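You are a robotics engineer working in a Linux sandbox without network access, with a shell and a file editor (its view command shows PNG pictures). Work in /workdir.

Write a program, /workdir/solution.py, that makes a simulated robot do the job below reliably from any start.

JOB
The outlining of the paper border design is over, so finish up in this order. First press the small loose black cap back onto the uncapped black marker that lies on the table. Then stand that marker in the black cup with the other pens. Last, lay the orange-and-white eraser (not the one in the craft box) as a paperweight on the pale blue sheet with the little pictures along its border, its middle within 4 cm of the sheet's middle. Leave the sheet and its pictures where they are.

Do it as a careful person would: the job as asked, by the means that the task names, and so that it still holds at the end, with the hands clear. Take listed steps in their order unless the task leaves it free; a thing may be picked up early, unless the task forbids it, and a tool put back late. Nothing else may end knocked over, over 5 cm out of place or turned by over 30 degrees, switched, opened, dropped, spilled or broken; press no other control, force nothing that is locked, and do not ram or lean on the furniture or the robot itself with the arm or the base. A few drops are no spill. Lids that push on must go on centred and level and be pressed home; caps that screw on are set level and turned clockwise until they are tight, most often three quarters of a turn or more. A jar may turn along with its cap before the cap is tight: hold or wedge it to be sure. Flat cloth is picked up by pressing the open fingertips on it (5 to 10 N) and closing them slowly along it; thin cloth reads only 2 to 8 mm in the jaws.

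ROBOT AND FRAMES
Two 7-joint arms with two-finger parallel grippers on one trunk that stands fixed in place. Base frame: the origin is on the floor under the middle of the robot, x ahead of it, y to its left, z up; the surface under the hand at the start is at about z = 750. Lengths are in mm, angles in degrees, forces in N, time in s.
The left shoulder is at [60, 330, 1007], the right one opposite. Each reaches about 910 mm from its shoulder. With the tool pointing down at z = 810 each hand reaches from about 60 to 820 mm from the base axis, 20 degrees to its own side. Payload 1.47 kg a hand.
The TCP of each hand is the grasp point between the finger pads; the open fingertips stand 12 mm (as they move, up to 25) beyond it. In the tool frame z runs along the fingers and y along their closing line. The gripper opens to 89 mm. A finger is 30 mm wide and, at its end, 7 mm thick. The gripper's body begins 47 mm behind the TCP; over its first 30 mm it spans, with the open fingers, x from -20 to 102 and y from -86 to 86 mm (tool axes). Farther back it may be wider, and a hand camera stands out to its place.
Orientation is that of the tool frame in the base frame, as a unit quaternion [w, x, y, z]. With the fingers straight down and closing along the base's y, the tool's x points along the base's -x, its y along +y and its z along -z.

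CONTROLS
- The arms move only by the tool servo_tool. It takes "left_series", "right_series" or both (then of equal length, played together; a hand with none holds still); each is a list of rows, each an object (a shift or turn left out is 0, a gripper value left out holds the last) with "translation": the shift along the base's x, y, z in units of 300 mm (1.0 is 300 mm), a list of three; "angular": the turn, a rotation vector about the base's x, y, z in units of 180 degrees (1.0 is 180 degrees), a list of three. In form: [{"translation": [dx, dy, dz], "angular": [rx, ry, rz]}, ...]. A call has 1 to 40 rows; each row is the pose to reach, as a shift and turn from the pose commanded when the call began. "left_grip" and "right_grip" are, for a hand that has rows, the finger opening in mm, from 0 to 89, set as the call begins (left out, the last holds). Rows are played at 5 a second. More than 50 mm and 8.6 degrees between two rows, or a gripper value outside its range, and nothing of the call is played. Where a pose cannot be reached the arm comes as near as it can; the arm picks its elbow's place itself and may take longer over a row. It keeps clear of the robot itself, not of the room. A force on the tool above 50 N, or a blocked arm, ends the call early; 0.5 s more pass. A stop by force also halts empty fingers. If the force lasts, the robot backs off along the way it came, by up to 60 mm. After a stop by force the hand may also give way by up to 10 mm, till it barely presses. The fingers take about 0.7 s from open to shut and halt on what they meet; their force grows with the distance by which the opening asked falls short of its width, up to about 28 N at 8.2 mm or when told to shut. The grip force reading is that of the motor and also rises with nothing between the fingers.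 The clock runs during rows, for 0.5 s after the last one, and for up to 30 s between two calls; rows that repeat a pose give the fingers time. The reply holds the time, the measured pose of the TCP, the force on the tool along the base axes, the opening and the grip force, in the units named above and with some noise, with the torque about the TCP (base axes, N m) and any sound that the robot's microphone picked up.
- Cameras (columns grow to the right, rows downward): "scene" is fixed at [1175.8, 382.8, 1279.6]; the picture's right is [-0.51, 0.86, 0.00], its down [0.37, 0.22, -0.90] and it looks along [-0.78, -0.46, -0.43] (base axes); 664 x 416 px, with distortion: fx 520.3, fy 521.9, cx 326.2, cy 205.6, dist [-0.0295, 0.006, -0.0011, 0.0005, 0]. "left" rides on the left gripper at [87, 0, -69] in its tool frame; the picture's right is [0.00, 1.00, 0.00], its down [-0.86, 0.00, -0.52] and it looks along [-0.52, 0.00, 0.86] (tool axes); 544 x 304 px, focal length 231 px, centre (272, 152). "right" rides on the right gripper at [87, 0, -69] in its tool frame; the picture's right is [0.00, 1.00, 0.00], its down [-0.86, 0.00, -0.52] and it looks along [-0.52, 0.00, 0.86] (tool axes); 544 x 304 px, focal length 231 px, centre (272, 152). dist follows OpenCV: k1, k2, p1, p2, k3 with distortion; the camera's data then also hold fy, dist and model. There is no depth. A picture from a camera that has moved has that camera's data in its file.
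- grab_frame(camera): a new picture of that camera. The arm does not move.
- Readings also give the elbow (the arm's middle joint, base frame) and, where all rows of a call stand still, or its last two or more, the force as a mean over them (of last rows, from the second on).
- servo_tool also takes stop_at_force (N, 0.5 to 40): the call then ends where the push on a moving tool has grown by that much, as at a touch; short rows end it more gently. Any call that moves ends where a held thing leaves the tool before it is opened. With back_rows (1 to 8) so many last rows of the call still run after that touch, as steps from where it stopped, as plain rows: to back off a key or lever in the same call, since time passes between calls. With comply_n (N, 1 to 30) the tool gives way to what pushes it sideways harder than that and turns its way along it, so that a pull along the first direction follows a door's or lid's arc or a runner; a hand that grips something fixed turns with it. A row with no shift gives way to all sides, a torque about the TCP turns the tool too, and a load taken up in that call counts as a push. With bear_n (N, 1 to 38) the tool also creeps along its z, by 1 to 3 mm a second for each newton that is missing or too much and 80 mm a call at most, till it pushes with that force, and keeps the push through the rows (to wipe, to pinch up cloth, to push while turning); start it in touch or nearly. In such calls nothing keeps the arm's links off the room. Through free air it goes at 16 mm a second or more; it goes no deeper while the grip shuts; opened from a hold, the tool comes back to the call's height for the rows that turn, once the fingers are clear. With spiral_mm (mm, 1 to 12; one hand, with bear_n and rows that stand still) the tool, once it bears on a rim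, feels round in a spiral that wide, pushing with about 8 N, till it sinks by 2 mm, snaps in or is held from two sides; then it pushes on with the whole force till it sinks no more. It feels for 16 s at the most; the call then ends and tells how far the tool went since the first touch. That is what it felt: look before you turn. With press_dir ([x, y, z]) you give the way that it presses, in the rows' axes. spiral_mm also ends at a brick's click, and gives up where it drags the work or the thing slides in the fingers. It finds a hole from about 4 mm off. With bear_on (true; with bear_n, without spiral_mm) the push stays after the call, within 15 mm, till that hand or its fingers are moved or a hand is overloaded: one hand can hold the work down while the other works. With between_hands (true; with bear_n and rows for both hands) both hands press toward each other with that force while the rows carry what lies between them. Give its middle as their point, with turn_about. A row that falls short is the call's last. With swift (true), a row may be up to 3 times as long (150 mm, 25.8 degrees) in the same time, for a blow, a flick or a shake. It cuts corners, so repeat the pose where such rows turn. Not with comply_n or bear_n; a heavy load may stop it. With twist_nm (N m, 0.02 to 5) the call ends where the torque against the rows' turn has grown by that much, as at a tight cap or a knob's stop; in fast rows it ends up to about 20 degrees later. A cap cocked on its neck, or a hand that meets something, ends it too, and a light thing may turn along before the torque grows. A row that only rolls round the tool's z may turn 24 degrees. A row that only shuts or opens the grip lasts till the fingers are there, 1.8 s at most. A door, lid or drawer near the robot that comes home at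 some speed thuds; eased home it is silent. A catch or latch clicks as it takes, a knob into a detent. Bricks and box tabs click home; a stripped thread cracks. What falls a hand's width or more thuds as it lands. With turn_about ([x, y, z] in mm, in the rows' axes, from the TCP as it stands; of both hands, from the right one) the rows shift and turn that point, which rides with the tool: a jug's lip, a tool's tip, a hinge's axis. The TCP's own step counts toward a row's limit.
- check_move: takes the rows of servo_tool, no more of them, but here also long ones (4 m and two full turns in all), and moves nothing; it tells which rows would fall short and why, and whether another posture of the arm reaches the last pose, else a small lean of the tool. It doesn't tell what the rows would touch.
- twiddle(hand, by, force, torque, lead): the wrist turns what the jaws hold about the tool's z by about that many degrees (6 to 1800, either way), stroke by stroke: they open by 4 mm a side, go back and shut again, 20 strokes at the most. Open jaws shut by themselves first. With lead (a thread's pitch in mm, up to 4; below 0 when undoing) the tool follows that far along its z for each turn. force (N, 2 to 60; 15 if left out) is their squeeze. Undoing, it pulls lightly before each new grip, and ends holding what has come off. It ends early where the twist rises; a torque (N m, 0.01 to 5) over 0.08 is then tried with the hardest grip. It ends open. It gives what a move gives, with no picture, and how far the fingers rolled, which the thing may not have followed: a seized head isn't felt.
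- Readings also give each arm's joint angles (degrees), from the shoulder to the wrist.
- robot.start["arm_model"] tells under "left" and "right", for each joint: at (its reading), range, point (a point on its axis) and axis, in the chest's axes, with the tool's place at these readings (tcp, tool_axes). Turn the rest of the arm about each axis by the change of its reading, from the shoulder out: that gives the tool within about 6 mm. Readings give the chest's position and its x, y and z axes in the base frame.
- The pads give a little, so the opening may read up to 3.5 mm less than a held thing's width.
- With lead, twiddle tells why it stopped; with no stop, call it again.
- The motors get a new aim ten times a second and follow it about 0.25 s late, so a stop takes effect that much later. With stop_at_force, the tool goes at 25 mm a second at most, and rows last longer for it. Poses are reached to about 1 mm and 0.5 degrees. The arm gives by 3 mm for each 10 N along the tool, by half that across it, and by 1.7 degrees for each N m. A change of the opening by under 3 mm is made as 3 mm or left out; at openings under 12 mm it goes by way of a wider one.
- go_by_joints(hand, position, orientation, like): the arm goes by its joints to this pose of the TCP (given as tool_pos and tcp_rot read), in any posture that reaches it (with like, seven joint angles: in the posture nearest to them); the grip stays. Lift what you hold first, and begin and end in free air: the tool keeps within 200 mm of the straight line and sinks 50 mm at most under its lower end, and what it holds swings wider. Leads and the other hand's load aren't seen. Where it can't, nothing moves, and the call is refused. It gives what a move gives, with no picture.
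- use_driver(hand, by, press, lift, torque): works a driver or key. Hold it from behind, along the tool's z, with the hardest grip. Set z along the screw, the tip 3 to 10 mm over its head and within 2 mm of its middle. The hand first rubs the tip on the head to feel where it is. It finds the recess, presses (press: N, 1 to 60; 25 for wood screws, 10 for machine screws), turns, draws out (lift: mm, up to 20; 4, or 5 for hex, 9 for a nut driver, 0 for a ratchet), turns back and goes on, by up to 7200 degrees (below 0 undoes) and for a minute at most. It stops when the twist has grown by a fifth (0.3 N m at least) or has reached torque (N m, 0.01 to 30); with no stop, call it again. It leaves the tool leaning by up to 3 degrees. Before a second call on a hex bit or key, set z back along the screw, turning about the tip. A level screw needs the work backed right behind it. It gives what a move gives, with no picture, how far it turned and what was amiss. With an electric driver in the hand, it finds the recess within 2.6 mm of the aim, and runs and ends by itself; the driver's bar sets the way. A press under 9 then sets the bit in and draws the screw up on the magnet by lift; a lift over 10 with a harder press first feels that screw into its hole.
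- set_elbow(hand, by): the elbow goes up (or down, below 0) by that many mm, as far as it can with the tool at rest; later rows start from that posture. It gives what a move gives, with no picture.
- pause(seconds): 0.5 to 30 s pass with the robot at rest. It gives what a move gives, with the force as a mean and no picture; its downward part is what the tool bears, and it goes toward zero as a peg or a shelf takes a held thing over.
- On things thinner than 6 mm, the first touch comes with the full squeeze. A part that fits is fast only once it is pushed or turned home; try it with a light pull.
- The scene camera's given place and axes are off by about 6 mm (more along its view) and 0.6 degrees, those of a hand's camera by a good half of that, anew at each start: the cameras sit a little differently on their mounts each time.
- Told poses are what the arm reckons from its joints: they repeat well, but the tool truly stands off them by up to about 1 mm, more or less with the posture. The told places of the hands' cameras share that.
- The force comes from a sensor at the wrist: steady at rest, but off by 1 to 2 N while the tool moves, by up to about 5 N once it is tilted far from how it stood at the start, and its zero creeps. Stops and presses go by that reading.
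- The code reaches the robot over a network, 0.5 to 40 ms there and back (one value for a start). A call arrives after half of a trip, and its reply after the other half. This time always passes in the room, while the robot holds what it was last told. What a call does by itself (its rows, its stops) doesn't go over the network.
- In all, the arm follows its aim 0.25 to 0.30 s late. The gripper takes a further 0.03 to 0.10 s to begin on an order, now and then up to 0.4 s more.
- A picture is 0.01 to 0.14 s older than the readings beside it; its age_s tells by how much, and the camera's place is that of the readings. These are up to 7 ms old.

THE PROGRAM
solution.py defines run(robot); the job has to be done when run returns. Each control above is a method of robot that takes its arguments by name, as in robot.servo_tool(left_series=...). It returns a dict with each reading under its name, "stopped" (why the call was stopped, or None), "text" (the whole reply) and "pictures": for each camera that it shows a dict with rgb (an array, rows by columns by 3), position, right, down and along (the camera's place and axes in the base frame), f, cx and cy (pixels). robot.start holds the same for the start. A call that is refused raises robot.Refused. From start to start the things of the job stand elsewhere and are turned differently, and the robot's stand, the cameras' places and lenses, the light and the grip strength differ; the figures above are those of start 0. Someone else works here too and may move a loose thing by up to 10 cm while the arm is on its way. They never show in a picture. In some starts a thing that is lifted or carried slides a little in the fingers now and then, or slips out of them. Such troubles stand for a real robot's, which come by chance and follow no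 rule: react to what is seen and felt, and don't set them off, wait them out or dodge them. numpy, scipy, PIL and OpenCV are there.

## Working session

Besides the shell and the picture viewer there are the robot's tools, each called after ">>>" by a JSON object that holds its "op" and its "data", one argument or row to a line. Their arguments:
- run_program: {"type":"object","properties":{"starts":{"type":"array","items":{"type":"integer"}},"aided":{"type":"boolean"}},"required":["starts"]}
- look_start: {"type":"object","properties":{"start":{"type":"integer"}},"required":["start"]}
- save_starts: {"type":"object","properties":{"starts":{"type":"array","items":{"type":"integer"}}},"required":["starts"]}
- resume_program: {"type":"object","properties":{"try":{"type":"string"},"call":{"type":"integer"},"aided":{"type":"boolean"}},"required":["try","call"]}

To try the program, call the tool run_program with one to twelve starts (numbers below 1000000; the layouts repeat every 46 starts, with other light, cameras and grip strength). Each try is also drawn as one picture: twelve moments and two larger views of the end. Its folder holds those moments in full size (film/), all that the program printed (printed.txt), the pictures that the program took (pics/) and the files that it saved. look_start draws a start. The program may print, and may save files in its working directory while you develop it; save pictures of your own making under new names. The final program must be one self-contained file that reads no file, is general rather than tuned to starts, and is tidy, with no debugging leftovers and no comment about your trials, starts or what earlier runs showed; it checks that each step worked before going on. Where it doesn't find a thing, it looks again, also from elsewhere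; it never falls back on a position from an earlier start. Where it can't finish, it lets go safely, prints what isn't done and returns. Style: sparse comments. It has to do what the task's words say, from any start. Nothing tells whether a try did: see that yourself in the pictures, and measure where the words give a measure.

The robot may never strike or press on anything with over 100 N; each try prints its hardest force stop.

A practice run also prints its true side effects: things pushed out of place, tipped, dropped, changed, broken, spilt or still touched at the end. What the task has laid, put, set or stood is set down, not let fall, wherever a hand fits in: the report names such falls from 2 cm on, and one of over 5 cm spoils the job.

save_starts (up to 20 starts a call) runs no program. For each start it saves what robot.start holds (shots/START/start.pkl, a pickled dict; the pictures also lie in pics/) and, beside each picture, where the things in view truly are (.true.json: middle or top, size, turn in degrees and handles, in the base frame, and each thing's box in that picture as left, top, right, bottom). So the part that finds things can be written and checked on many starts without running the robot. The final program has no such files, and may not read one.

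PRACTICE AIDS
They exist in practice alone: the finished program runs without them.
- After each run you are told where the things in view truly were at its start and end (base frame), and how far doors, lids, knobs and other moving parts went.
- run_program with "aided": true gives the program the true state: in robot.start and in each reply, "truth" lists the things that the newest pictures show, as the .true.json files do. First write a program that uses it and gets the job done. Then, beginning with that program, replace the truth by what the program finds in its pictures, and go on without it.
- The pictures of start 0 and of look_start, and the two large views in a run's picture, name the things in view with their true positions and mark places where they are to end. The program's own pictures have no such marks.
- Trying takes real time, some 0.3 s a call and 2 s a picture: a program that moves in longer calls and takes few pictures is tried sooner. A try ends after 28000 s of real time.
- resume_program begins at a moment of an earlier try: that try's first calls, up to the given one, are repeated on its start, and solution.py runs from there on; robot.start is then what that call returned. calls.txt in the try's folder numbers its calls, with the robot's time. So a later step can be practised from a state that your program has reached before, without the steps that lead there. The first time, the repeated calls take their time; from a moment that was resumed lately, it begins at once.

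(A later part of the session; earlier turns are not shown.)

>>> {"op": "run_program", "data": {
  "starts": [27046,11012,28002,29030,30004,31014]
}}

```text
start 27046: the program ran to its end; ended at 229 s after 157 calls; force stops 0; side effects: none; picture: runs/049_start27046/film.png
truly, at the start (base frame, mm): permanent marker middle [437.0, 230.0, 756.0], turned 90.0 degrees; pen cup middle [593.0, 202.0, 796.0], turned 3.0 degrees; eraser middle [477.0, 115.0, 756.0], turned 35.0 degrees; border sheet middle [837.0, -105.0, 750.0], its own corners [[954.0, -237.0, 750.0], [935.0, 41.0, 750.0], [720.0, 27.0, 750.0], [739.0, -252.0, 750.0]], 100% lying open; felt pen cap middle [565.0, 231.0, 886.0], turned -128.0 degrees; felt pen cap middle [581.0, 242.0, 894.0], turned -178.0 degrees; whiteboard marker cap middle [575.0, 203.0, 871.0], turned -59.0 degrees; paint marker cap middle [583.0, 187.0, 864.0], turned 37.0 degrees; felt pen cap middle [599.0, 243.0, 888.0], turned 132.0 degrees; gel pen cap middle [618.0, 234.0, 882.0], turned 85.0 degrees; highlighter cap middle [602.0, 188.0, 848.0], turned 152.0 degrees; ballpoint pen cap middle [629.0, 220.0, 876.0], turned 40.0 degrees; felt pen middle [570.0, 224.0, 826.0], turned -128.0 degrees; felt pen middle [583.0, 233.0, 830.0], turned -178.0 degrees; whiteboard marker middle [575.0, 203.0, 818.0], turned -59.0 degrees; permanent marker cap middle [450.0, 50.0, 767.0], turned 90.0 degrees
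truly, at the end (base frame, mm): permanent marker middle [594.0, 210.0, 821.0], turned 4.0 degrees; pen cup middle [593.0, 202.0, 796.0], turned 3.0 degrees; eraser middle [838.0, -105.0, 756.0], turned 15.0 degrees; border sheet middle [837.0, -105.0, 750.0], its own corners [[954.0, -237.0, 750.0], [935.0, 41.0, 750.0], [720.0, 27.0, 750.0], [739.0, -252.0, 750.0]], 100% lying open; felt pen cap middle [581.0, 242.0, 894.0], turned -178.0 degrees; felt pen cap middle [565.0, 231.0, 886.0], turned -127.0 degrees; felt pen cap middle [599.0, 243.0, 888.0], turned 132.0 degrees; gel pen cap middle [618.0, 234.0, 882.0], turned 85.0 degrees; whiteboard marker cap middle [575.0, 203.0, 871.0], turned -59.0 degrees; permanent marker cap middle [593.0, 210.0, 877.0], turned 98.0 degrees; roller drum middle [575.0, 450.0, 766.0], turned to 0.6 degrees (shut 0.0, open 360.0); paint marker cap middle [583.0, 187.0, 864.0], turned 37.0 degrees; rubber roller middle [584.0, 384.0, 762.0], turned 98.0 degrees; felt pen middle [598.0, 234.0, 827.0], turned 132.0 degrees; highlighter cap middle [602.0, 188.0, 848.0], turned 152.0 degrees; whiteboard marker middle [575.0, 203.0, 818.0], turned -59.0 degrees
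truly, parts that move: roller drum turns from 0 (shut) to 360 (open) degrees: 0.6 at the start, 0.6 to 0.6 on the way, 0.6 at the end; box latch turns from 0 (shut) to 128 (open) degrees: 128 at the start, 128 to 128 on the way, 128 at the end; binder clip jaw turns from 0 (shut) to 35 (open) degrees: -0 at the start, -0 to -0 on the way, -0 at the end; binder clip jaw turns from 0 (shut) to 35 (open) degrees: -0 at the start, -0 to -0 on the way, -0 at the end
Trying again: the fingers did not get round the marker.
Trying again: the marker slipped out of the fingers.
Done.

start 11012: the program ran to its end; ended at 215 s after 142 calls; force stops 0; side effects: none; picture: runs/049_start11012/film.png
truly, at the start (base frame, mm): permanent marker middle [387.0, 230.0, 756.0], turned 90.0 degrees; pen cup middle [613.0, -80.0, 796.0], turned -54.0 degrees; eraser middle [233.0, -168.0, 756.0], turned -74.0 degrees; border sheet middle [787.0, -105.0, 750.0], its own corners [[904.0, -237.0, 750.0], [885.0, 41.0, 750.0], [670.0, 27.0, 750.0], [689.0, -252.0, 750.0]], 100% lying open; paint marker cap middle [595.0, -79.0, 864.0], turned -20.0 degrees; whiteboard marker cap middle [604.0, -64.0, 871.0], turned -116.0 degrees; highlighter cap middle [606.0, -95.0, 848.0], turned 95.0 degrees; ballpoint pen cap middle [647.0, -100.0, 876.0], turned -17.0 degrees; felt pen cap middle [622.0, -41.0, 886.0], turned 175.0 degrees; gel pen cap middle [653.0, -84.0, 882.0], turned 28.0 degrees; felt pen cap middle [640.0, -48.0, 894.0], turned 124.0 degrees; felt pen cap middle [651.0, -63.0, 888.0], turned 75.0 degrees; pencil middle [632.0, -109.0, 840.0], turned -65.0 degrees; permanent marker cap middle [400.0, 50.0, 767.0], turned 90.0 degrees; paint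 marker middle [595.0, -79.0, 815.0], turned -20.0 degrees; highlighter middle [606.0, -95.0, 807.0], turned 95.0 degrees
truly, at the end (base frame, mm): permanent marker middle [619.0, -82.0, 821.0], turned 23.0 degrees; pen cup middle [613.0, -80.0, 796.0], turned -54.0 degrees; eraser middle [786.0, -107.0, 756.0], turned -135.0 degrees; border sheet middle [787.0, -105.0, 750.0], its own corners [[904.0, -237.0, 750.0], [885.0, 41.0, 750.0], [670.0, 27.0, 750.0], [689.0, -252.0, 750.0]], 100% lying open; roller drum middle [525.0, 450.0, 766.0], turned to 0.6 degrees (shut 0.0, open 360.0); rubber roller middle [534.0, 384.0, 762.0], turned 98.0 degrees; camera cut-out middle [634.0, 415.0, 750.0], its own corners [[642.0, 394.0, 750.0], [651.0, 431.0, 751.0], [629.0, 436.0, 751.0], [620.0, 399.0, 750.0]], 100% lying open; plant cut-out middle [649.0, 365.0, 750.0], its own corners [[670.0, 366.0, 750.0], [666.0, 377.0, 750.0], [633.0, 374.0, 751.0], [641.0, 348.0, 750.0]], 100% lying open; lined note slip middle [525.0, 605.0, 750.0], its own corners [[557.0, 539.0, 750.0], [568.0, 665.0, 750.0], [492.0, 672.0, 750.0], [481.0, 545.0, 750.0]], 100% lying open; envelope cut-out middle [635.0, 305.0, 750.0], its own corners [[648.0, 277.0, 750.0], [655.0, 329.0, 751.0], [622.0, 334.0, 751.0], [615.0, 281.0, 750.0]], 100% lying open; paper burnisher middle [615.0, 550.0, 753.0], turned 102.0 degrees; lamp cut-out middle [626.0, 225.0, 750.0], its own corners [[636.0, 198.0, 750.0], [638.0, 229.0, 750.0], [608.0, 236.0, 750.0], [621.0, 200.0, 750.0]], 100% lying open; clock cut-out middle [701.0, 427.0, 750.0], its own corners [[711.0, 410.0, 750.0], [719.0, 432.0, 751.0], [691.0, 443.0, 751.0], [684.0, 418.0, 750.0]], 100% lying open; highlighter cap middle [606.0,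 -95.0, 848.0], turned 95.0 degrees; paint marker cap middle [595.0, -79.0, 864.0], turned -20.0 degrees; shoe cut-out middle [715.0, 371.0, 750.0], its own corners [[730.0, 359.0, 750.0], [713.0, 395.0, 751.0], [703.0, 362.0, 750.0], [711.0, 349.0, 750.0]], 100% lying open
truly, parts that move: roller drum turns from 0 (shut) to 360 (open) degrees: 0.6 at the start, 0.6 to 0.6 on the way, 0.6 at the end; box latch turns from 0 (shut) to 128 (open) degrees: 128 at the start, 128 to 128 on the way, 128 at the end; binder clip jaw turns from 0 (shut) to 35 (open) degrees: -0 at the start, -0 to -0 on the way, -0 at the end
Done.

start 28002: the program ran to its end; ended at 198 s after 130 calls; force stops 0; side effects: none; picture: runs/049_start28002/film.png
truly, at the start (base frame, mm): permanent marker middle [387.0, 180.0, 756.0], turned 90.0 degrees; pen cup middle [506.0, 88.0, 796.0], turned -85.0 degrees; eraser middle [269.0, -97.0, 756.0], turned 19.0 degrees; border sheet middle [787.0, -156.0, 750.0], its own corners [[904.0, -288.0, 750.0], [886.0, -9.0, 750.0], [670.0, -24.0, 750.0], [688.0, -302.0, 750.0]], 100% lying open; felt pen cap middle [534.0, 117.0, 886.0], turned 145.0 degrees; whiteboard marker cap middle [506.0, 106.0, 871.0], turned -146.0 degrees; felt pen cap middle [546.0, 101.0, 894.0], turned 94.0 degrees; paint marker cap middle [491.0, 98.0, 864.0], turned -50.0 degrees; felt pen cap middle [547.0, 83.0, 888.0], turned 45.0 degrees; gel pen cap middle [538.0, 64.0, 882.0], turned -3.0 degrees; highlighter cap middle [493.0, 79.0, 848.0], turned 65.0 degrees; ballpoint pen cap middle [525.0, 53.0, 876.0], turned -47.0 degrees; felt pen middle [527.0, 111.0, 826.0], turned 145.0 degrees; whiteboard marker middle [506.0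, 106.0, 818.0], turned -146.0 degrees; pencil middle [508.0, 54.0, 840.0], turned -95.0 degrees; paint marker middle [491.0, 98.0, 815.0], turned -50.0 degrees
truly, at the end (base frame, mm): permanent marker middle [511.0, 86.0, 821.0], turned 42.0 degrees; pen cup middle [506.0, 88.0, 796.0], turned -85.0 degrees; eraser middle [786.0, -146.0, 756.0], turned -165.0 degrees; border sheet middle [787.0, -156.0, 750.0], its own corners [[904.0, -288.0, 750.0], [886.0, -9.0, 750.0], [670.0, -24.0, 750.0], [688.0, -302.0, 750.0]], 100% lying open; roller drum middle [525.0, 400.0, 766.0], turned to 0.6 degrees (shut 0.0, open 360.0); rubber roller middle [534.0, 334.0, 762.0], turned 98.0 degrees; felt pen cap middle [534.0, 117.0, 886.0], turned 145.0 degrees; lined note slip middle [525.0, 555.0, 750.0], its own corners [[557.0, 488.0, 750.0], [568.0, 615.0, 750.0], [493.0, 622.0, 750.0], [482.0, 495.0, 750.0]], 100% lying open; whiteboard marker cap middle [506.0, 106.0, 871.0], turned -146.0 degrees; paper burnisher middle [615.0, 500.0, 753.0], turned 102.0 degrees; felt pen cap middle [546.0, 101.0, 894.0], turned 94.0 degrees; camera cut-out middle [634.0, 365.0, 750.0], its own corners [[642.0, 343.0, 750.0], [651.0, 380.0, 751.0], [629.0, 386.0, 751.0], [620.0, 349.0, 750.0]], 100% lying open; paint marker cap middle [491.0, 98.0, 864.0], turned -50.0 degrees; permanent marker cap middle [511.0, 86.0, 877.0], turned 151.0 degrees; felt pen cap middle [547.0, 83.0, 888.0], turned 45.0 degrees; plant cut-out middle [649.0, 315.0, 750.0], its own corners [[670.0, 316.0, 750.0], [666.0, 327.0, 750.0], [633.0, 323.0, 751.0], [641.0, 298.0, 750.0]], 100% lying open
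truly, parts that move: roller drum turns from 0 (shut) to 360 (open) degrees: 0.6 at the start, 0.6 to 0.6 on the way, 0.6 at the end; box latch turns from 0 (shut) to 128 (open) degrees: 128 at the start, 128 to 128 on the way, 128 at the end; binder clip jaw turns from 0 (shut) to 35 (open) degrees: -0 at the start, -0 to -0 on the way, -0 at the end; binder clip jaw turns from 0 (shut) to 35 (open) degrees: -0 at the start, -0 to -0 on the way, -0 at the end; binder clip jaw turns from 0 (shut) to 35 (open) degrees: -0 at the start, -0 to -0 on the way, -0 at the end; binder clip jaw turns from 0 (shut) to 35 (open) degrees: -0 at the start, -0 to -0 on the way, -0 at the end
Done.

start 29030: the program ran to its end; ended at 259 s after 181 calls; force stops 0; side effects: none; picture: runs/049_start29030/film.png
truly, at the start (base frame, mm): permanent marker middle [387.0, 280.0, 756.0], turned 90.0 degrees; pen cup middle [655.0, -78.0, 796.0], turned 0.0 degrees; eraser middle [256.0, -154.0, 756.0], turned 123.0 degrees; border sheet middle [787.0, -55.0, 750.0], its own corners [[904.0, -187.0, 750.0], [885.0, 91.0, 750.0], [670.0, 77.0, 750.0], [689.0, -202.0, 750.0]], 100% lying open; felt pen cap middle [629.0, -46.0, 886.0], turned -130.0 degrees; felt pen cap middle [638.0, -41.0, 894.0], turned 179.0 degrees; whiteboard marker cap middle [637.0, -76.0, 871.0], turned -61.0 degrees; permanent marker cap middle [400.0, 100.0, 767.0], turned 90.0 degrees; felt pen cap middle [648.0, -38.0, 888.0], turned 129.0 degrees; paint marker cap middle [644.0, -92.0, 864.0], turned 35.0 degrees; gel pen cap middle [658.0, -36.0, 881.0], turned 80.0 degrees; ballpoint pen cap middle [668.0, -39.0, 874.0], turned 36.0 degrees; highlighter cap middle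 [663.0, -92.0, 848.0], turned 150.0 degrees; felt pen middle [634.0, -54.0, 826.0], turned -130.0 degrees; whiteboard marker middle [637.0, -76.0, 819.0], turned -61.0 degrees; felt pen middle [643.0, -48.0, 830.0], turned 179.0 degrees
truly, at the end (base frame, mm): permanent marker middle [661.0, -73.0, 821.0], turned 101.0 degrees; pen cup middle [655.0, -78.0, 796.0], turned 0.0 degrees; eraser middle [796.0, -71.0, 756.0], turned 75.0 degrees; border sheet middle [787.0, -55.0, 750.0], its own corners [[904.0, -187.0, 750.0], [885.0, 91.0, 750.0], [670.0, 77.0, 750.0], [689.0, -202.0, 750.0]], 100% lying open; rubber roller middle [534.0, 434.0, 762.0], turned 98.0 degrees; lamp cut-out middle [626.0, 275.0, 750.0], its own corners [[635.0, 248.0, 750.0], [638.0, 279.0, 750.0], [608.0, 286.0, 750.0], [621.0, 250.0, 750.0]], 100% lying open; paint marker cap middle [644.0, -92.0, 864.0], turned 35.0 degrees; whiteboard marker cap middle [637.0, -76.0, 871.0], turned -61.0 degrees; highlighter cap middle [663.0, -92.0, 848.0], turned 150.0 degrees; permanent marker cap middle [661.0, -73.0, 877.0], turned 41.0 degrees; felt pen cap middle [628.0, -47.0, 886.0], turned -130.0 degrees; felt pen cap middle [636.0, -41.0, 894.0], turned 179.0 degrees; paint marker middle [644.0, -92.0, 815.0], turned 35.0 degrees; whiteboard marker middle [637.0, -76.0, 819.0], turned -61.0 degrees; felt pen cap middle [646.0, -38.0, 888.0], turned 129.0 degrees
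truly, parts that move: roller drum turns from 0 (shut) to 360 (open) degrees: 0.6 at the start, 0.6 to 0.6 on the way, 0.6 at the end; binder clip jaw turns from 0 (shut) to 35 (open) degrees: -0 at the start, -0 to -0 on the way, -0 at the end; binder clip jaw turns from 0 (shut) to 35 (open) degrees: -0 at the start, -0 to -0 on the way, -0 at the end; binder clip jaw turns from 0 (shut) to 35 (open) degrees: -0 at the start, -0 to -0 on the way, -0 at the end; box latch turns from 0 (shut) to 128 (open) degrees: 128 at the start, 128 to 128 on the way, 128 at the end
Trying again: the fingers did not get round the marker.
Done.

start 30004: the program ran to its end; ended at 197 s after 135 calls; force stops 0; side effects: none; picture: runs/049_start30004/film.png
truly, at the start (base frame, mm): permanent marker middle [387.0, 280.0, 756.0], turned 90.0 degrees; pen cup middle [555.0, -128.0, 796.0], turned -21.0 degrees; eraser middle [429.0, -4.0, 756.0], turned 66.0 degrees; border sheet middle [787.0, -55.0, 750.0], its own corners [[904.0, -187.0, 750.0], [885.0, 91.0, 750.0], [670.0, 77.0, 750.0], [689.0, -202.0, 750.0]], 100% lying open; felt pen cap middle [541.0, -90.0, 886.0], turned -151.0 degrees; felt pen cap middle [560.0, -86.0, 894.0], turned 158.0 degrees; whiteboard marker cap middle [539.0, -120.0, 871.0], turned -83.0 degrees; felt pen cap middle [577.0, -93.0, 888.0], turned 109.0 degrees; paint marker cap middle [540.0, -137.0, 864.0], turned 14.0 degrees; permanent marker cap middle [400.0, 100.0, 767.0], turned 90.0 degrees; gel pen cap middle [591.0, -109.0, 882.0], turned 61.0 degrees; ballpoint pen cap middle [595.0, -126.0, 876.0], turned 17.0 degrees; highlighter cap middle [558.0, -144.0, 848.0], turned 129.0 degrees; felt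 pen middle [543.0, -98.0, 826.0], turned -151.0 degrees; felt pen middle [559.0, -96.0, 830.0], turned 158.0 degrees; whiteboard marker middle [539.0, -120.0, 818.0], turned -83.0 degrees
truly, at the end (base frame, mm): permanent marker middle [560.0, -125.0, 821.0], turned -32.0 degrees; pen cup middle [555.0, -128.0, 796.0], turned -21.0 degrees; eraser middle [778.0, -55.0, 756.0], turned 15.0 degrees; border sheet middle [787.0, -55.0, 750.0], its own corners [[904.0, -187.0, 750.0], [885.0, 91.0, 750.0], [670.0, 77.0, 750.0], [689.0, -202.0, 750.0]], 100% lying open; rubber roller middle [534.0, 434.0, 762.0], turned 98.0 degrees; roller drum middle [525.0, 500.0, 766.0], turned to 0.6 degrees (shut 0.0, open 360.0); paint marker cap middle [540.0, -137.0, 864.0], turned 14.0 degrees; highlighter cap middle [558.0, -144.0, 848.0], turned 129.0 degrees; whiteboard marker cap middle [539.0, -120.0, 871.0], turned -82.0 degrees; permanent marker cap middle [560.0, -125.0, 877.0], turned 45.0 degrees; envelope cut-out middle [635.0, 355.0, 750.0], its own corners [[648.0, 327.0, 750.0], [655.0, 379.0, 751.0], [622.0, 384.0, 751.0], [615.0, 331.0, 750.0]], 100% lying open; camera cut-out middle [634.0, 465.0, 750.0], its own corners [[642.0, 444.0, 750.0], [651.0, 481.0, 751.0], [629.0, 486.0, 751.0], [620.0, 449.0, 750.0]], 100% lying open; ballpoint pen cap middle [595.0, -126.0, 876.0], turned 17.0 degrees; plant cut-out middle [649.0, 415.0, 750.0], its own corners [[670.0, 416.0, 750.0], [666.0, 427.0, 750.0], [633.0, 424.0, 751.0], [641.0, 398.0, 750.0]], 100% lying open; felt pen cap middle [541.0, -90.0, 886.0], turned -151.0 degrees; pencil middle [587.0, -141.0, 840.0], turned -31.0 degrees
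truly, parts that move: roller drum turns from 0 (shut) to 360 (open) degrees: 0.6 at the start, 0.6 to 0.6 on the way, 0.6 at the end; binder clip jaw turns from 0 (shut) to 35 (open) degrees: -0 at the start, -0 to -0 on the way, -0 at the end; binder clip jaw turns from 0 (shut) to 35 (open) degrees: -0 at the start, -0 to -0 on the way, -0 at the end; binder clip jaw turns from 0 (shut) to 35 (open) degrees: -0 at the start, -0 to -0 on the way, -0 at the end; box latch turns from 0 (shut) to 128 (open) degrees: 128 at the start, 128 to 128 on the way, 128 at the end; binder clip jaw turns from 0 (shut) to 35 (open) degrees: -0 at the start, -0 to -0 on the way, -0 at the end; binder clip jaw turns from 0 (shut) to 35 (open) degrees: -0 at the start, -0 to -0 on the way, -0 at the end
Trying again: the fingers did not get round the marker.
Done.

start 31014: the program ran to its end; ended at 224 s after 149 calls; force stops 0; side effects: none; picture: runs/049_start31014/film.png
truly, at the start (base frame, mm): permanent marker middle [387.0, 230.0, 756.0], turned 90.0 degrees; pen cup middle [623.0, -57.0, 796.0], turned 50.0 degrees; eraser middle [304.0, -196.0, 756.0], turned -107.0 degrees; border sheet middle [787.0, -105.0, 750.0], its own corners [[904.0, -237.0, 750.0], [885.0, 41.0, 750.0], [670.0, 27.0, 750.0], [689.0, -252.0, 750.0]], 100% lying open; felt pen cap middle [583.0, -58.0, 886.0], turned -81.0 degrees; felt pen cap middle [586.0, -38.0, 894.0], turned -132.0 degrees; felt pen cap middle [598.0, -24.0, 888.0], turned 179.0 degrees; whiteboard marker cap middle [610.0, -69.0, 871.0], turned -12.0 degrees; permanent marker cap middle [400.0, 50.0, 767.0], turned 90.0 degrees; gel pen cap middle [617.0, -17.0, 882.0], turned 132.0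 degrees; paint marker cap middle [627.0, -75.0, 864.0], turned 84.0 degrees; ballpoint pen cap middle [634.0, -19.0, 876.0], turned 87.0 degrees; felt pen middle [591.0, -58.0, 826.0], turned -81.0 degrees; felt pen middle [594.0, -42.0, 830.0], turned -132.0 degrees; highlighter cap middle [639.0, -60.0, 848.0], turned -161.0 degrees; felt pen middle [604.0, -31.0, 827.0], turned 179.0 degrees
truly, at the end (base frame, mm): permanent marker middle [620.0, -50.0, 821.0], turned 24.0 degrees; pen cup middle [623.0, -57.0, 796.0], turned 50.0 degrees; eraser middle [787.0, -105.0, 756.0], turned 30.0 degrees; border sheet middle [787.0, -105.0, 750.0], its own corners [[904.0, -237.0, 750.0], [885.0, 41.0, 750.0], [670.0, 27.0, 750.0], [689.0, -252.0, 750.0]], 100% lying open; roller drum middle [525.0, 450.0, 766.0], turned to 0.6 degrees (shut 0.0, open 360.0); rubber roller middle [534.0, 384.0, 762.0], turned 98.0 degrees; camera cut-out middle [634.0, 415.0, 750.0], its own corners [[642.0, 394.0, 750.0], [651.0, 431.0, 751.0], [629.0, 436.0, 751.0], [620.0, 399.0, 750.0]], 100% lying open; plant cut-out middle [649.0, 365.0, 750.0], its own corners [[670.0, 366.0, 750.0], [666.0, 377.0, 750.0], [633.0, 374.0, 751.0], [641.0, 348.0, 750.0]], 100% lying open; envelope cut-out middle [635.0, 305.0, 750.0], its own corners [[648.0, 277.0, 750.0], [655.0, 329.0, 751.0], [622.0, 334.0, 751.0], [615.0, 281.0, 750.0]], 100% lying open; lined note slip middle [525.0, 605.0, 750.0], its own corners [[557.0, 539.0, 750.0], [568.0, 665.0, 750.0], [492.0, 672.0, 750.0], [481.0, 545.0, 750.0]], 100% lying open; paper burnisher middle [615.0, 550.0, 753.0], turned 102.0 degrees; lamp cut-out middle [626.0, 225.0, 750.0], its own corners [[636.0, 198.0, 750.0], [638.0, 229.0,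 750.0], [608.0, 236.0, 750.0], [621.0, 200.0, 750.0]], 100% lying open; clock cut-out middle [701.0, 427.0, 750.0], its own corners [[711.0, 410.0, 750.0], [719.0, 432.0, 751.0], [691.0, 443.0, 751.0], [684.0, 418.0, 750.0]], 100% lying open; shoe cut-out middle [715.0, 371.0, 750.0], its own corners [[730.0, 359.0, 750.0], [713.0, 395.0, 751.0], [703.0, 362.0, 750.0], [711.0, 349.0, 750.0]], 100% lying open; felt pen cap middle [583.0, -58.0, 886.0], turned -81.0 degrees; whiteboard marker cap middle [610.0, -69.0, 871.0], turned -12.0 degrees
truly, parts that move: roller drum turns from 0 (shut) to 360 (open) degrees: 0.6 at the start, 0.6 to 0.6 on the way, 0.6 at the end; box latch turns from 0 (shut) to 128 (open) degrees: 128 at the start, 128 to 128 on the way, 128 at the end; binder clip jaw turns from 0 (shut) to 35 (open) degrees: -0 at the start, -0 to -0 on the way, -0 at the end; binder clip jaw turns from 0 (shut) to 35 (open) degrees: -0 at the start, -0 to -0 on the way, -0 at the end; binder clip jaw turns from 0 (shut) to 35 (open) degrees: -0 at the start, -0 to -0 on the way, -0 at the end
Done.
```

```bash
cd /workdir && wc -l solution.py && md5sum solution.py && grep -n "trace\|print(" solution.py | head -30
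```

```text
1521 solution.py
a4905223090941818ac80806f2554dff  solution.py
1496:                print(f'Trying again: {setback}.')
1511:                    print(f'While withdrawing: {setback}.')
1519:        print(f'Stopping: {reason}.')
1521:    print('Not done: ' + '; '.join(job.todo) + '.' if job.todo else 'Done.')
```

>>> {"op": "run_program", "data": {
  "starts": [32025,35013,37041,40000,41013,42030]
}}

```text
start 32025: the program ran to its end; ended at 484 s after 305 calls; force stops 0; side effects: none; picture: runs/050_start32025/film.png
truly, at the start (base frame, mm): permanent marker middle [387.0, 230.0, 756.0], turned 90.0 degrees; pen cup middle [462.0, -132.0, 796.0], turned 118.0 degrees; eraser middle [569.0, -118.0, 756.0], turned -4.0 degrees; border sheet middle [787.0, -106.0, 750.0], its own corners [[904.0, -238.0, 750.0], [886.0, 41.0, 750.0], [670.0, 26.0, 750.0], [688.0, -252.0, 750.0]], 100% lying open; felt pen cap middle [431.0, -160.0, 894.0], turned -63.0 degrees; felt pen cap middle [422.0, -143.0, 888.0], turned -113.0 degrees; gel pen cap middle [423.0, -123.0, 882.0], turned -160.0 degrees; felt pen cap middle [448.0, -170.0, 886.0], turned -13.0 degrees; ballpoint pen cap middle [431.0, -107.0, 876.0], turned 155.0 degrees; whiteboard marker cap middle [469.0, -148.0, 871.0], turned 56.0 degrees; paint marker cap middle [480.0, -135.0, 864.0], turned 152.0 degrees; highlighter cap middle [471.0, -118.0, 848.0], turned -93.0 degrees; pencil middle [447.0, -101.0, 840.0], turned 108.0 degrees; felt pen middle [438.0, -154.0, 830.0], turned -63.0 degrees; felt pen middle [431.0, -140.0, 827.0], turned -113.0 degrees; gel pen middle [431.0, -125.0, 824.0], turned -160.0 degrees
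truly, at the end (base frame, mm): permanent marker middle [456.0, -131.0, 821.0], turned 42.0 degrees; pen cup middle [462.0, -132.0, 796.0], turned 118.0 degrees; eraser middle [786.0, -104.0, 756.0], turned -135.0 degrees; border sheet middle [787.0, -106.0, 750.0], its own corners [[904.0, -238.0, 750.0], [886.0, 41.0, 750.0], [670.0, 26.0, 750.0], [688.0, -252.0, 750.0]], 100% lying open; felt pen cap middle [448.0, -170.0, 886.0], turned -12.0 degrees; felt pen cap middle [431.0, -160.0, 894.0], turned -63.0 degrees; rubber roller middle [534.0, 384.0, 762.0], turned 98.0 degrees; felt pen cap middle [422.0, -143.0, 888.0], turned -113.0 degrees; whiteboard marker cap middle [469.0, -148.0, 871.0], turned 56.0 degrees; permanent marker cap middle [456.0, -131.0, 877.0], turned -57.0 degrees; gel pen cap middle [423.0, -123.0, 882.0], turned -160.0 degrees; paint marker cap middle [480.0, -135.0, 864.0], turned 152.0 degrees; felt pen middle [451.0, -162.0, 826.0], turned -12.0 degrees; felt pen middle [438.0, -154.0, 830.0], turned -63.0 degrees; ballpoint pen cap middle [431.0, -107.0, 876.0], turned 155.0 degrees; felt pen middle [431.0, -140.0, 827.0], turned -113.0 degrees
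truly, parts that move: roller drum turns from 0 (shut) to 360 (open) degrees: 0.6 at the start, 0.6 to 0.6 on the way, 0.6 at the end; binder clip jaw turns from 0 (shut) to 35 (open) degrees: -0 at the start, -0 to -0 on the way, -0 at the end; binder clip jaw turns from 0 (shut) to 35 (open) degrees: -0 at the start, -0 to -0 on the way, -0 at the end; binder clip jaw turns from 0 (shut) to 35 (open) degrees: -0 at the start, -0 to -0 on the way, -0 at the end; binder clip jaw turns from 0 (shut) to 35 (open) degrees: -0 at the start, -0 to -0 on the way, -0 at the end; binder clip jaw turns from 0 (shut) to 35 (open) degrees: -0 at the start, -0 to -0 on the way, -0 at the end; binder clip jaw turns from 0 (shut) to 35 (open) degrees: -0 at the start, -0 to -0 on the way, -0 at the end; binder clip jaw turns from 0 (shut) to 35 (open) degrees: -0 at the start, -0 to -0 on the way, -0 at the end
Trying again: the cap slipped out of the fingers.
Trying again: the cap had to be moved to a better place first.
Trying again: the cap slipped out of the fingers.
Trying again: the cap had to be moved to a better place first.
Trying again: the cap slipped out of the fingers.
Trying again: the cap had to be moved to a better place first.
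Trying again: the cap slipped out of the fingers.
Done.

start 35013: the program ran to its end; ended at 301 s after 213 calls; force stops 0; side effects: none; picture: runs/050_start35013/film.png
truly, at the start (base frame, mm): permanent marker middle [437.0, 180.0, 756.0], turned 90.0 degrees; pen cup middle [595.0, -218.0, 796.0], turned 72.0 degrees; eraser middle [388.0, -132.0, 756.0], turned 96.0 degrees; border sheet middle [837.0, -155.0, 750.0], its own corners [[954.0, -287.0, 750.0], [936.0, -9.0, 750.0], [720.0, -23.0, 750.0], [739.0, -302.0, 750.0]], 100% lying open; felt pen cap middle [553.0, -215.0, 894.0], turned -109.0 degrees; felt pen cap middle [559.0, -197.0, 888.0], turned -159.0 degrees; felt pen cap middle [558.0, -234.0, 886.0], turned -59.0 degrees; gel pen cap middle [575.0, -183.0, 882.0], turned 154.0 degrees; ballpoint pen cap middle [591.0, -178.0, 876.0], turned 109.0 degrees; whiteboard marker cap middle [588.0, -234.0, 871.0], turned 10.0 degrees; paint marker cap middle [605.0, -233.0, 864.0], turned 106.0 degrees; felt pen middle [563.0, -216.0, 830.0], turned -109.0 degrees; felt pen middle [567.0, -201.0, 827.0], turned -159.0 degrees; highlighter cap middle [611.0, -214.0, 848.0], turned -139.0 degrees; felt pen middle [566.0, -231.0, 826.0], turned -59.0 degrees; gel pen middle [579.0, -190.0, 824.0], turned 154.0 degrees
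truly, at the end (base frame, mm): permanent marker middle [590.0, -214.0, 821.0], turned 87.0 degrees; pen cup middle [595.0, -218.0, 796.0], turned 72.0 degrees; eraser middle [837.0, -157.0, 756.0], turned 0.0 degrees; border sheet middle [837.0, -155.0, 750.0], its own corners [[954.0, -287.0, 750.0], [936.0, -9.0, 750.0], [720.0, -23.0, 750.0], [739.0, -302.0, 750.0]], 100% lying open; felt pen cap middle [558.0, -234.0, 886.0], turned -58.0 degrees; felt pen cap middle [553.0, -215.0, 894.0], turned -109.0 degrees; whiteboard marker cap middle [588.0, -234.0, 871.0], turned 10.0 degrees; felt pen cap middle [559.0, -197.0, 888.0], turned -159.0 degrees; permanent marker cap middle [590.0, -214.0, 877.0], turned 98.0 degrees; paint marker cap middle [605.0, -233.0, 864.0], turned 107.0 degrees; gel pen cap middle [575.0, -183.0, 882.0], turned 154.0 degrees; roller drum middle [575.0, 400.0, 766.0], turned to 0.6 degrees (shut 0.0, open 360.0); felt pen middle [566.0, -231.0, 826.0], turned -58.0 degrees; felt pen middle [563.0, -216.0, 830.0], turned -109.0 degrees; ballpoint pen cap middle [591.0, -178.0, 876.0], turned 110.0 degrees; highlighter cap middle [611.0, -214.0, 848.0], turned -139.0 degrees
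truly, parts that move: roller drum turns from 0 (shut) to 360 (open) degrees: 0.6 at the start, 0.6 to 0.6 on the way, 0.6 at the end; box latch turns from 0 (shut) to 128 (open) degrees: 128 at the start, 128 to 128 on the way, 128 at the end; binder clip jaw turns from 0 (shut) to 35 (open) degrees: -0 at the start, -0 to -0 on the way, -0 at the end; binder clip jaw turns from 0 (shut) to 35 (open) degrees: -0 at the start, -0 to -0 on the way, -0 at the end; binder clip jaw turns from 0 (shut) to 35 (open) degrees: -0 at the start, -0 to -0 on the way, -0 at the end
Trying again: the fingers did not get round the marker.
Trying again: the marker has shifted too far in the fingers.
Trying again: the marker slipped out of the fingers.
Done.

start 37041: the program ran to its end; ended at 204 s after 136 calls; force stops 0; side effects: none; picture: runs/050_start37041/film.png
truly, at the start (base frame, mm): permanent marker middle [437.0, 230.0, 756.0], turned 90.0 degrees; pen cup middle [612.0, -82.0, 796.0], turned 22.0 degrees; eraser middle [370.0, -207.0, 756.0], turned 30.0 degrees; border sheet middle [837.0, -105.0, 750.0], its own corners [[954.0, -237.0, 750.0], [935.0, 41.0, 750.0], [720.0, 27.0, 750.0], [739.0, -252.0, 750.0]], 100% lying open; felt pen cap middle [576.0, -64.0, 886.0], turned -109.0 degrees; whiteboard marker cap middle [595.0, -87.0, 871.0], turned -40.0 degrees; felt pen cap middle [588.0, -48.0, 894.0], turned -159.0 degrees; paint marker cap middle [607.0, -99.0, 864.0], turned 56.0 degrees; felt pen cap middle [605.0, -41.0, 888.0], turned 151.0 degrees; permanent marker cap middle [450.0, 50.0, 767.0], turned 90.0 degrees; highlighter cap middle [625.0, -92.0, 848.0], turned 171.0 degrees; gel pen cap middle [625.0,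 -44.0, 882.0], turned 104.0 degrees; felt pen middle [583.0, -68.0, 826.0], turned -109.0 degrees; ballpoint pen cap middle [640.0, -53.0, 876.0], turned 59.0 degrees; whiteboard marker middle [595.0, -87.0, 818.0], turned -40.0 degrees; felt pen middle [593.0, -56.0, 830.0], turned -159.0 degrees
truly, at the end (base frame, mm): permanent marker middle [614.0, -74.0, 821.0], turned 41.0 degrees; pen cup middle [612.0, -82.0, 796.0], turned 22.0 degrees; eraser middle [840.0, -102.0, 756.0], turned -135.0 degrees; border sheet middle [837.0, -105.0, 750.0], its own corners [[954.0, -237.0, 750.0], [936.0, 41.0, 750.0], [720.0, 27.0, 750.0], [739.0, -252.0, 750.0]], 100% lying open; roller drum middle [575.0, 450.0, 766.0], turned to 0.6 degrees (shut 0.0, open 360.0); rubber roller middle [584.0, 384.0, 762.0], turned 98.0 degrees; lined note slip middle [575.0, 605.0, 750.0], its own corners [[607.0, 539.0, 750.0], [618.0, 665.0, 750.0], [542.0, 672.0, 750.0], [531.0, 545.0, 750.0]], 100% lying open; camera cut-out middle [684.0, 415.0, 750.0], its own corners [[692.0, 394.0, 750.0], [701.0, 431.0, 751.0], [679.0, 436.0, 751.0], [670.0, 399.0, 750.0]], 100% lying open; paint marker cap middle [607.0, -99.0, 864.0], turned 56.0 degrees; whiteboard marker cap middle [595.0, -87.0, 871.0], turned -40.0 degrees; envelope cut-out middle [685.0, 305.0, 750.0], its own corners [[698.0, 277.0, 750.0], [705.0, 329.0, 751.0], [672.0, 334.0, 751.0], [665.0, 281.0, 750.0]], 100% lying open; plant cut-out middle [699.0, 365.0, 750.0], its own corners [[720.0, 366.0, 750.0], [716.0, 377.0, 750.0], [683.0, 374.0, 751.0], [691.0, 348.0, 750.0]], 100% lying open; paper burnisher middle [665.0, 550.0, 753.0], turned 102.0 degrees; felt pen cap middle [576.0, -64.0, 886.0], turned -108.0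 degrees; permanent marker cap middle [614.0, -74.0, 877.0], turned 70.0 degrees; highlighter cap middle [625.0, -92.0, 848.0], turned 171.0 degrees
truly, parts that move: roller drum turns from 0 (shut) to 360 (open) degrees: 0.6 at the start, 0.6 to 0.6 on the way, 0.6 at the end; box latch turns from 0 (shut) to 128 (open) degrees: 128 at the start, 128 to 128 on the way, 128 at the end; binder clip jaw turns from 0 (shut) to 35 (open) degrees: -0 at the start, -0 to -0 on the way, -0 at the end; binder clip jaw turns from 0 (shut) to 35 (open) degrees: -0 at the start, -0 to -0 on the way, -0 at the end; binder clip jaw turns from 0 (shut) to 35 (open) degrees: -0 at the start, -0 to -0 on the way, -0 at the end
Trying again: the fingers did not get round the marker.
Done.

start 40000: the program ran to its end; ended at 211 s after 148 calls; force stops 0; side effects: none; picture: runs/050_start40000/film.png
truly, at the start (base frame, mm): permanent marker middle [387.0, 180.0, 756.0], turned 90.0 degrees; pen cup middle [625.0, -182.0, 796.0], turned 32.0 degrees; eraser middle [547.0, -10.0, 756.0], turned 12.0 degrees; border sheet middle [787.0, -155.0, 750.0], its own corners [[904.0, -287.0, 750.0], [886.0, -9.0, 750.0], [670.0, -23.0, 750.0], [689.0, -302.0, 750.0]], 100% lying open; felt pen cap middle [586.0, -171.0, 886.0], turned -98.0 degrees; permanent marker cap middle [400.0, 0.0, 767.0], turned 90.0 degrees; felt pen cap middle [595.0, -153.0, 894.0], turned -149.0 degrees; rubber roller middle [534.0, 334.0, 762.0], turned 98.0 degrees; felt pen cap middle [611.0, -143.0, 888.0], turned 162.0 degrees; whiteboard marker cap middle [609.0, -190.0, 871.0], turned -29.0 degrees; lamp cut-out middle [626.0, 175.0, 750.0], its own corners [[636.0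, 148.0, 750.0], [638.0, 179.0, 750.0], [608.0, 186.0, 750.0], [621.0, 150.0, 750.0]], 100% lying open; gel pen cap middle [631.0, -142.0, 882.0], turned 114.0 degrees; paint marker cap middle [623.0, -200.0, 864.0], turned 67.0 degrees; envelope cut-out middle [635.0, 255.0, 750.0], its own corners [[648.0, 227.0, 750.0], [655.0, 279.0, 751.0], [622.0, 284.0, 751.0], [615.0, 231.0, 750.0]], 100% lying open; roller drum middle [525.0, 400.0, 766.0], turned to 0.6 degrees (shut 0.0, open 360.0); ballpoint pen cap middle [647.0, -149.0, 876.0], turned 70.0 degrees
truly, at the end (base frame, mm): permanent marker middle [625.0, -175.0, 821.0], turned 14.0 degrees; pen cup middle [625.0, -182.0, 796.0], turned 32.0 degrees; eraser middle [788.0, -154.0, 756.0], turned 30.0 degrees; border sheet middle [787.0, -155.0, 750.0], its own corners [[904.0, -287.0, 750.0], [886.0, -9.0, 750.0], [670.0, -23.0, 750.0], [689.0, -302.0, 750.0]], 100% lying open; roller drum middle [525.0, 400.0, 766.0], turned to 0.6 degrees (shut 0.0, open 360.0); rubber roller middle [534.0, 334.0, 762.0], turned 98.0 degrees; felt pen cap middle [586.0, -171.0, 886.0], turned -98.0 degrees; whiteboard marker cap middle [609.0, -190.0, 871.0], turned -29.0 degrees; paint marker cap middle [623.0, -200.0, 864.0], turned 67.0 degrees; felt pen cap middle [595.0, -153.0, 894.0], turned -149.0 degrees; permanent marker cap middle [625.0, -175.0, 877.0], turned 61.0 degrees; felt pen cap middle [611.0, -143.0, 888.0], turned 162.0 degrees; highlighter cap middle [640.0, -189.0, 848.0], turned -178.0 degrees; felt pen middle [595.0, -174.0, 826.0], turned -98.0 degrees; whiteboard marker middle [609.0, -190.0, 818.0], turned -29.0 degrees; paint marker middle [623.0, -200.0, 815.0], turned 67.0 degrees
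truly, parts that move: roller drum turns from 0 (shut) to 360 (open) degrees: 0.6 at the start, 0.6 to 0.6 on the way, 0.6 at the end; box lid turns from 0 (shut) to 188 (open) degrees: 188 at the start, 188 to 188 on the way, 188 at the end; binder clip jaw turns from 0 (shut) to 35 (open) degrees: -0 at the start, -0 to -0 on the way, -0 at the end; binder clip jaw turns from 0 (shut) to 35 (open) degrees: -0 at the start, -0 to -0 on the way, -0 at the end; binder clip jaw turns from 0 (shut) to 35 (open) degrees: -0 at the start, -0 to -0 on the way, -0 at the end; binder clip jaw turns from 0 (shut) to 35 (open) degrees: -0 at the start, -0 to -0 on the way, -0 at the end; binder clip jaw turns from 0 (shut) to 35 (open) degrees: -0 at the start, -0 to -0 on the way, -0 at the end; box latch turns from 0 (shut) to 128 (open) degrees: 128 at the start, 128 to 128 on the way, 128 at the end
Done.

start 41013: the program ran to its end; ended at 224 s after 144 calls; force stops 0; side effects: none; picture: runs/050_start41013/film.png
truly, at the start (base frame, mm): permanent marker middle [387.0, 230.0, 756.0], turned 90.0 degrees; pen cup middle [635.0, -109.0, 796.0], turned 172.0 degrees; eraser middle [559.0, -221.0, 756.0], turned -51.0 degrees; border sheet middle [787.0, -106.0, 750.0], its own corners [[904.0, -238.0, 750.0], [886.0, 41.0, 750.0], [670.0, 26.0, 750.0], [688.0, -252.0, 750.0]], 100% lying open; permanent marker cap middle [400.0, 50.0, 767.0], turned 90.0 degrees; gel pen cap middle [605.0, -135.0, 882.0], turned -106.0 degrees; ballpoint pen cap middle [597.0, -120.0, 876.0], turned -150.0 degrees; felt pen cap middle [621.0, -148.0, 888.0], turned -58.0 degrees; felt pen cap middle [639.0, -151.0, 894.0], turned -9.0 degrees; felt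 pen cap middle [657.0, -142.0, 886.0], turned 42.0 degrees; pencil middle [601.0, -103.0, 840.0], turned 162.0 degrees; whiteboard marker cap middle [653.0, -113.0, 871.0], turned 111.0 degrees; highlighter cap middle [629.0, -94.0, 848.0], turned -38.0 degrees; paint marker cap middle [648.0, -96.0, 864.0], turned -153.0 degrees; gel pen middle [611.0, -130.0, 824.0], turned -106.0 degrees; ballpoint pen middle [604.0, -117.0, 821.0], turned -150.0 degrees
truly, at the end (base frame, mm): permanent marker middle [633.0, -115.0, 821.0], turned -76.0 degrees; pen cup middle [635.0, -109.0, 796.0], turned 172.0 degrees; eraser middle [789.0, -115.0, 756.0], turned -120.0 degrees; border sheet middle [787.0, -106.0, 750.0], its own corners [[904.0, -238.0, 750.0], [886.0, 41.0, 750.0], [670.0, 26.0, 750.0], [688.0, -252.0, 750.0]], 100% lying open; rubber roller middle [534.0, 384.0, 762.0], turned 98.0 degrees; felt pen cap middle [621.0, -148.0, 888.0], turned -58.0 degrees; gel pen cap middle [605.0, -135.0, 882.0], turned -106.0 degrees; felt pen cap middle [639.0, -151.0, 894.0], turned -9.0 degrees; ballpoint pen cap middle [597.0, -120.0, 876.0], turned -150.0 degrees; felt pen cap middle [657.0, -142.0, 886.0], turned 42.0 degrees; permanent marker cap middle [633.0, -115.0, 877.0], turned 46.0 degrees; lamp cut-out middle [626.0, 224.0, 750.0], its own corners [[636.0, 197.0, 750.0], [639.0, 229.0, 750.0], [608.0, 236.0, 750.0], [621.0, 200.0, 750.0]], 100% lying open; felt pen middle [624.0, -139.0, 827.0], turned -58.0 degrees; gel pen middle [611.0, -130.0, 824.0], turned -106.0 degrees; felt pen middle [639.0, -141.0, 830.0], turned -9.0 degrees; pencil middle [601.0, -103.0, 840.0], turned 162.0 degrees
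truly, parts that move: roller drum turns from 0 (shut) to 360 (open) degrees: 0.6 at the start, 0.6 to 0.6 on the way, 0.6 at the end; binder clip jaw turns from 0 (shut) to 35 (open) degrees: -0 at the start, -0 to -0 on the way, -0 at the end; binder clip jaw turns from 0 (shut) to 35 (open) degrees: -0 at the start, -0 to -0 on the way, -0 at the end; binder clip jaw turns from 0 (shut) to 35 (open) degrees: -0 at the start, -0 to -0 on the way, -0 at the end; box latch turns from 0 (shut) to 128 (open) degrees: 128 at the start, 128 to 128 on the way, 128 at the end
Trying again: the marker slipped out of the fingers.
Done.

start 42030: the program ran to its end; ended at 275 s after 187 calls; force stops 0; side effects: none; picture: runs/050_start42030/film.png
truly, at the start (base frame, mm): permanent marker middle [387.0, 280.0, 756.0], turned 90.0 degrees; pen cup middle [439.0, -105.0, 796.0], turned -66.0 degrees; eraser middle [255.0, -71.0, 756.0], turned 140.0 degrees; border sheet middle [787.0, -55.0, 750.0], its own corners [[904.0, -187.0, 750.0], [885.0, 91.0, 750.0], [670.0, 77.0, 750.0], [689.0, -202.0, 750.0]], 100% lying open; felt pen cap middle [472.0, -80.0, 894.0], turned 112.0 degrees; felt pen cap middle [456.0, -68.0, 886.0], turned 163.0 degrees; whiteboard marker cap middle [433.0, -88.0, 871.0], turned -128.0 degrees; felt pen cap middle [479.0, -97.0, 888.0], turned 63.0 degrees; paint marker cap middle [421.0, -100.0, 864.0], turned -32.0 degrees; gel pen cap middle [477.0, -117.0, 882.0], turned 15.0 degrees; ballpoint pen cap middle [468.0, -132.0, 876.0], turned -29.0 degrees; highlighter cap middle [429.0, -118.0, 848.0], turned 83.0 degrees; pencil middle [451.0, -137.0, 840.0], turned -77.0 degrees; felt pen middle [465.0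, -85.0, 830.0], turned 112.0 degrees; felt pen middle [452.0, -76.0, 826.0], turned 163.0 degrees; whiteboard marker middle [433.0, -88.0, 818.0], turned -128.0 degrees
truly, at the end (base frame, mm): permanent marker middle [446.0, -105.0, 821.0], turned 17.0 degrees; pen cup middle [439.0, -105.0, 796.0], turned -66.0 degrees; eraser middle [787.0, -56.0, 756.0], turned -165.0 degrees; border sheet middle [787.0, -55.0, 750.0], its own corners [[904.0, -187.0, 750.0], [885.0, 91.0, 750.0], [670.0, 77.0, 750.0], [689.0, -202.0, 750.0]], 100% lying open; rubber roller middle [534.0, 434.0, 762.0], turned 98.0 degrees; ballpoint pen cap middle [468.0, -132.0, 876.0], turned -29.0 degrees; pencil middle [451.0, -137.0, 840.0], turned -77.0 degrees; permanent marker cap middle [446.0, -105.0, 877.0], turned 53.0 degrees; highlighter cap middle [429.0, -118.0, 848.0], turned 83.0 degrees; felt pen cap middle [479.0, -97.0, 888.0], turned 63.0 degrees; paint marker cap middle [421.0, -100.0, 864.0], turned -32.0 degrees; envelope cut-out middle [635.0, 355.0, 750.0], its own corners [[648.0, 327.0, 750.0], [655.0, 379.0, 751.0], [622.0, 384.0, 751.0], [615.0, 331.0, 750.0]], 100% lying open; whiteboard marker cap middle [433.0, -88.0, 871.0], turned -128.0 degrees; felt pen cap middle [472.0, -80.0, 894.0], turned 112.0 degrees; ballpoint pen middle [462.0, -127.0, 821.0], turned -29.0 degrees; plant cut-out middle [649.0, 415.0, 750.0], its own corners [[670.0, 416.0, 750.0], [666.0, 427.0, 750.0], [633.0, 424.0, 751.0], [641.0, 398.0, 750.0]], 100% lying open
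truly, parts that move: roller drum turns from 0 (shut) to 360 (open) degrees: 0.6 at the start, 0.6 to 0.6 on the way, 0.6 at the end; box latch turns from 0 (shut) to 128 (open) degrees: 128 at the start, 128 to 128 on the way, 128 at the end; binder clip jaw turns from 0 (shut) to 35 (open) degrees: -0 at the start, -0 to -0 on the way, -0 at the end; binder clip jaw turns from 0 (shut) to 35 (open) degrees: -0 at the start, -0 to -0 on the way, -0 at the end; binder clip jaw turns from 0 (shut) to 35 (open) degrees: -0 at the start, -0 to -0 on the way, -0 at the end; binder clip jaw turns from 0 (shut) to 35 (open) degrees: -0 at the start, -0 to -0 on the way, -0 at the end; binder clip jaw turns from 0 (shut) to 35 (open) degrees: -0 at the start, -0 to -0 on the way, -0 at the end
Trying again: the cap slipped out of the fingers.
Trying again: the fingers did not get round the eraser.
Trying again: the eraser slipped out of the fingers.
Done.
```

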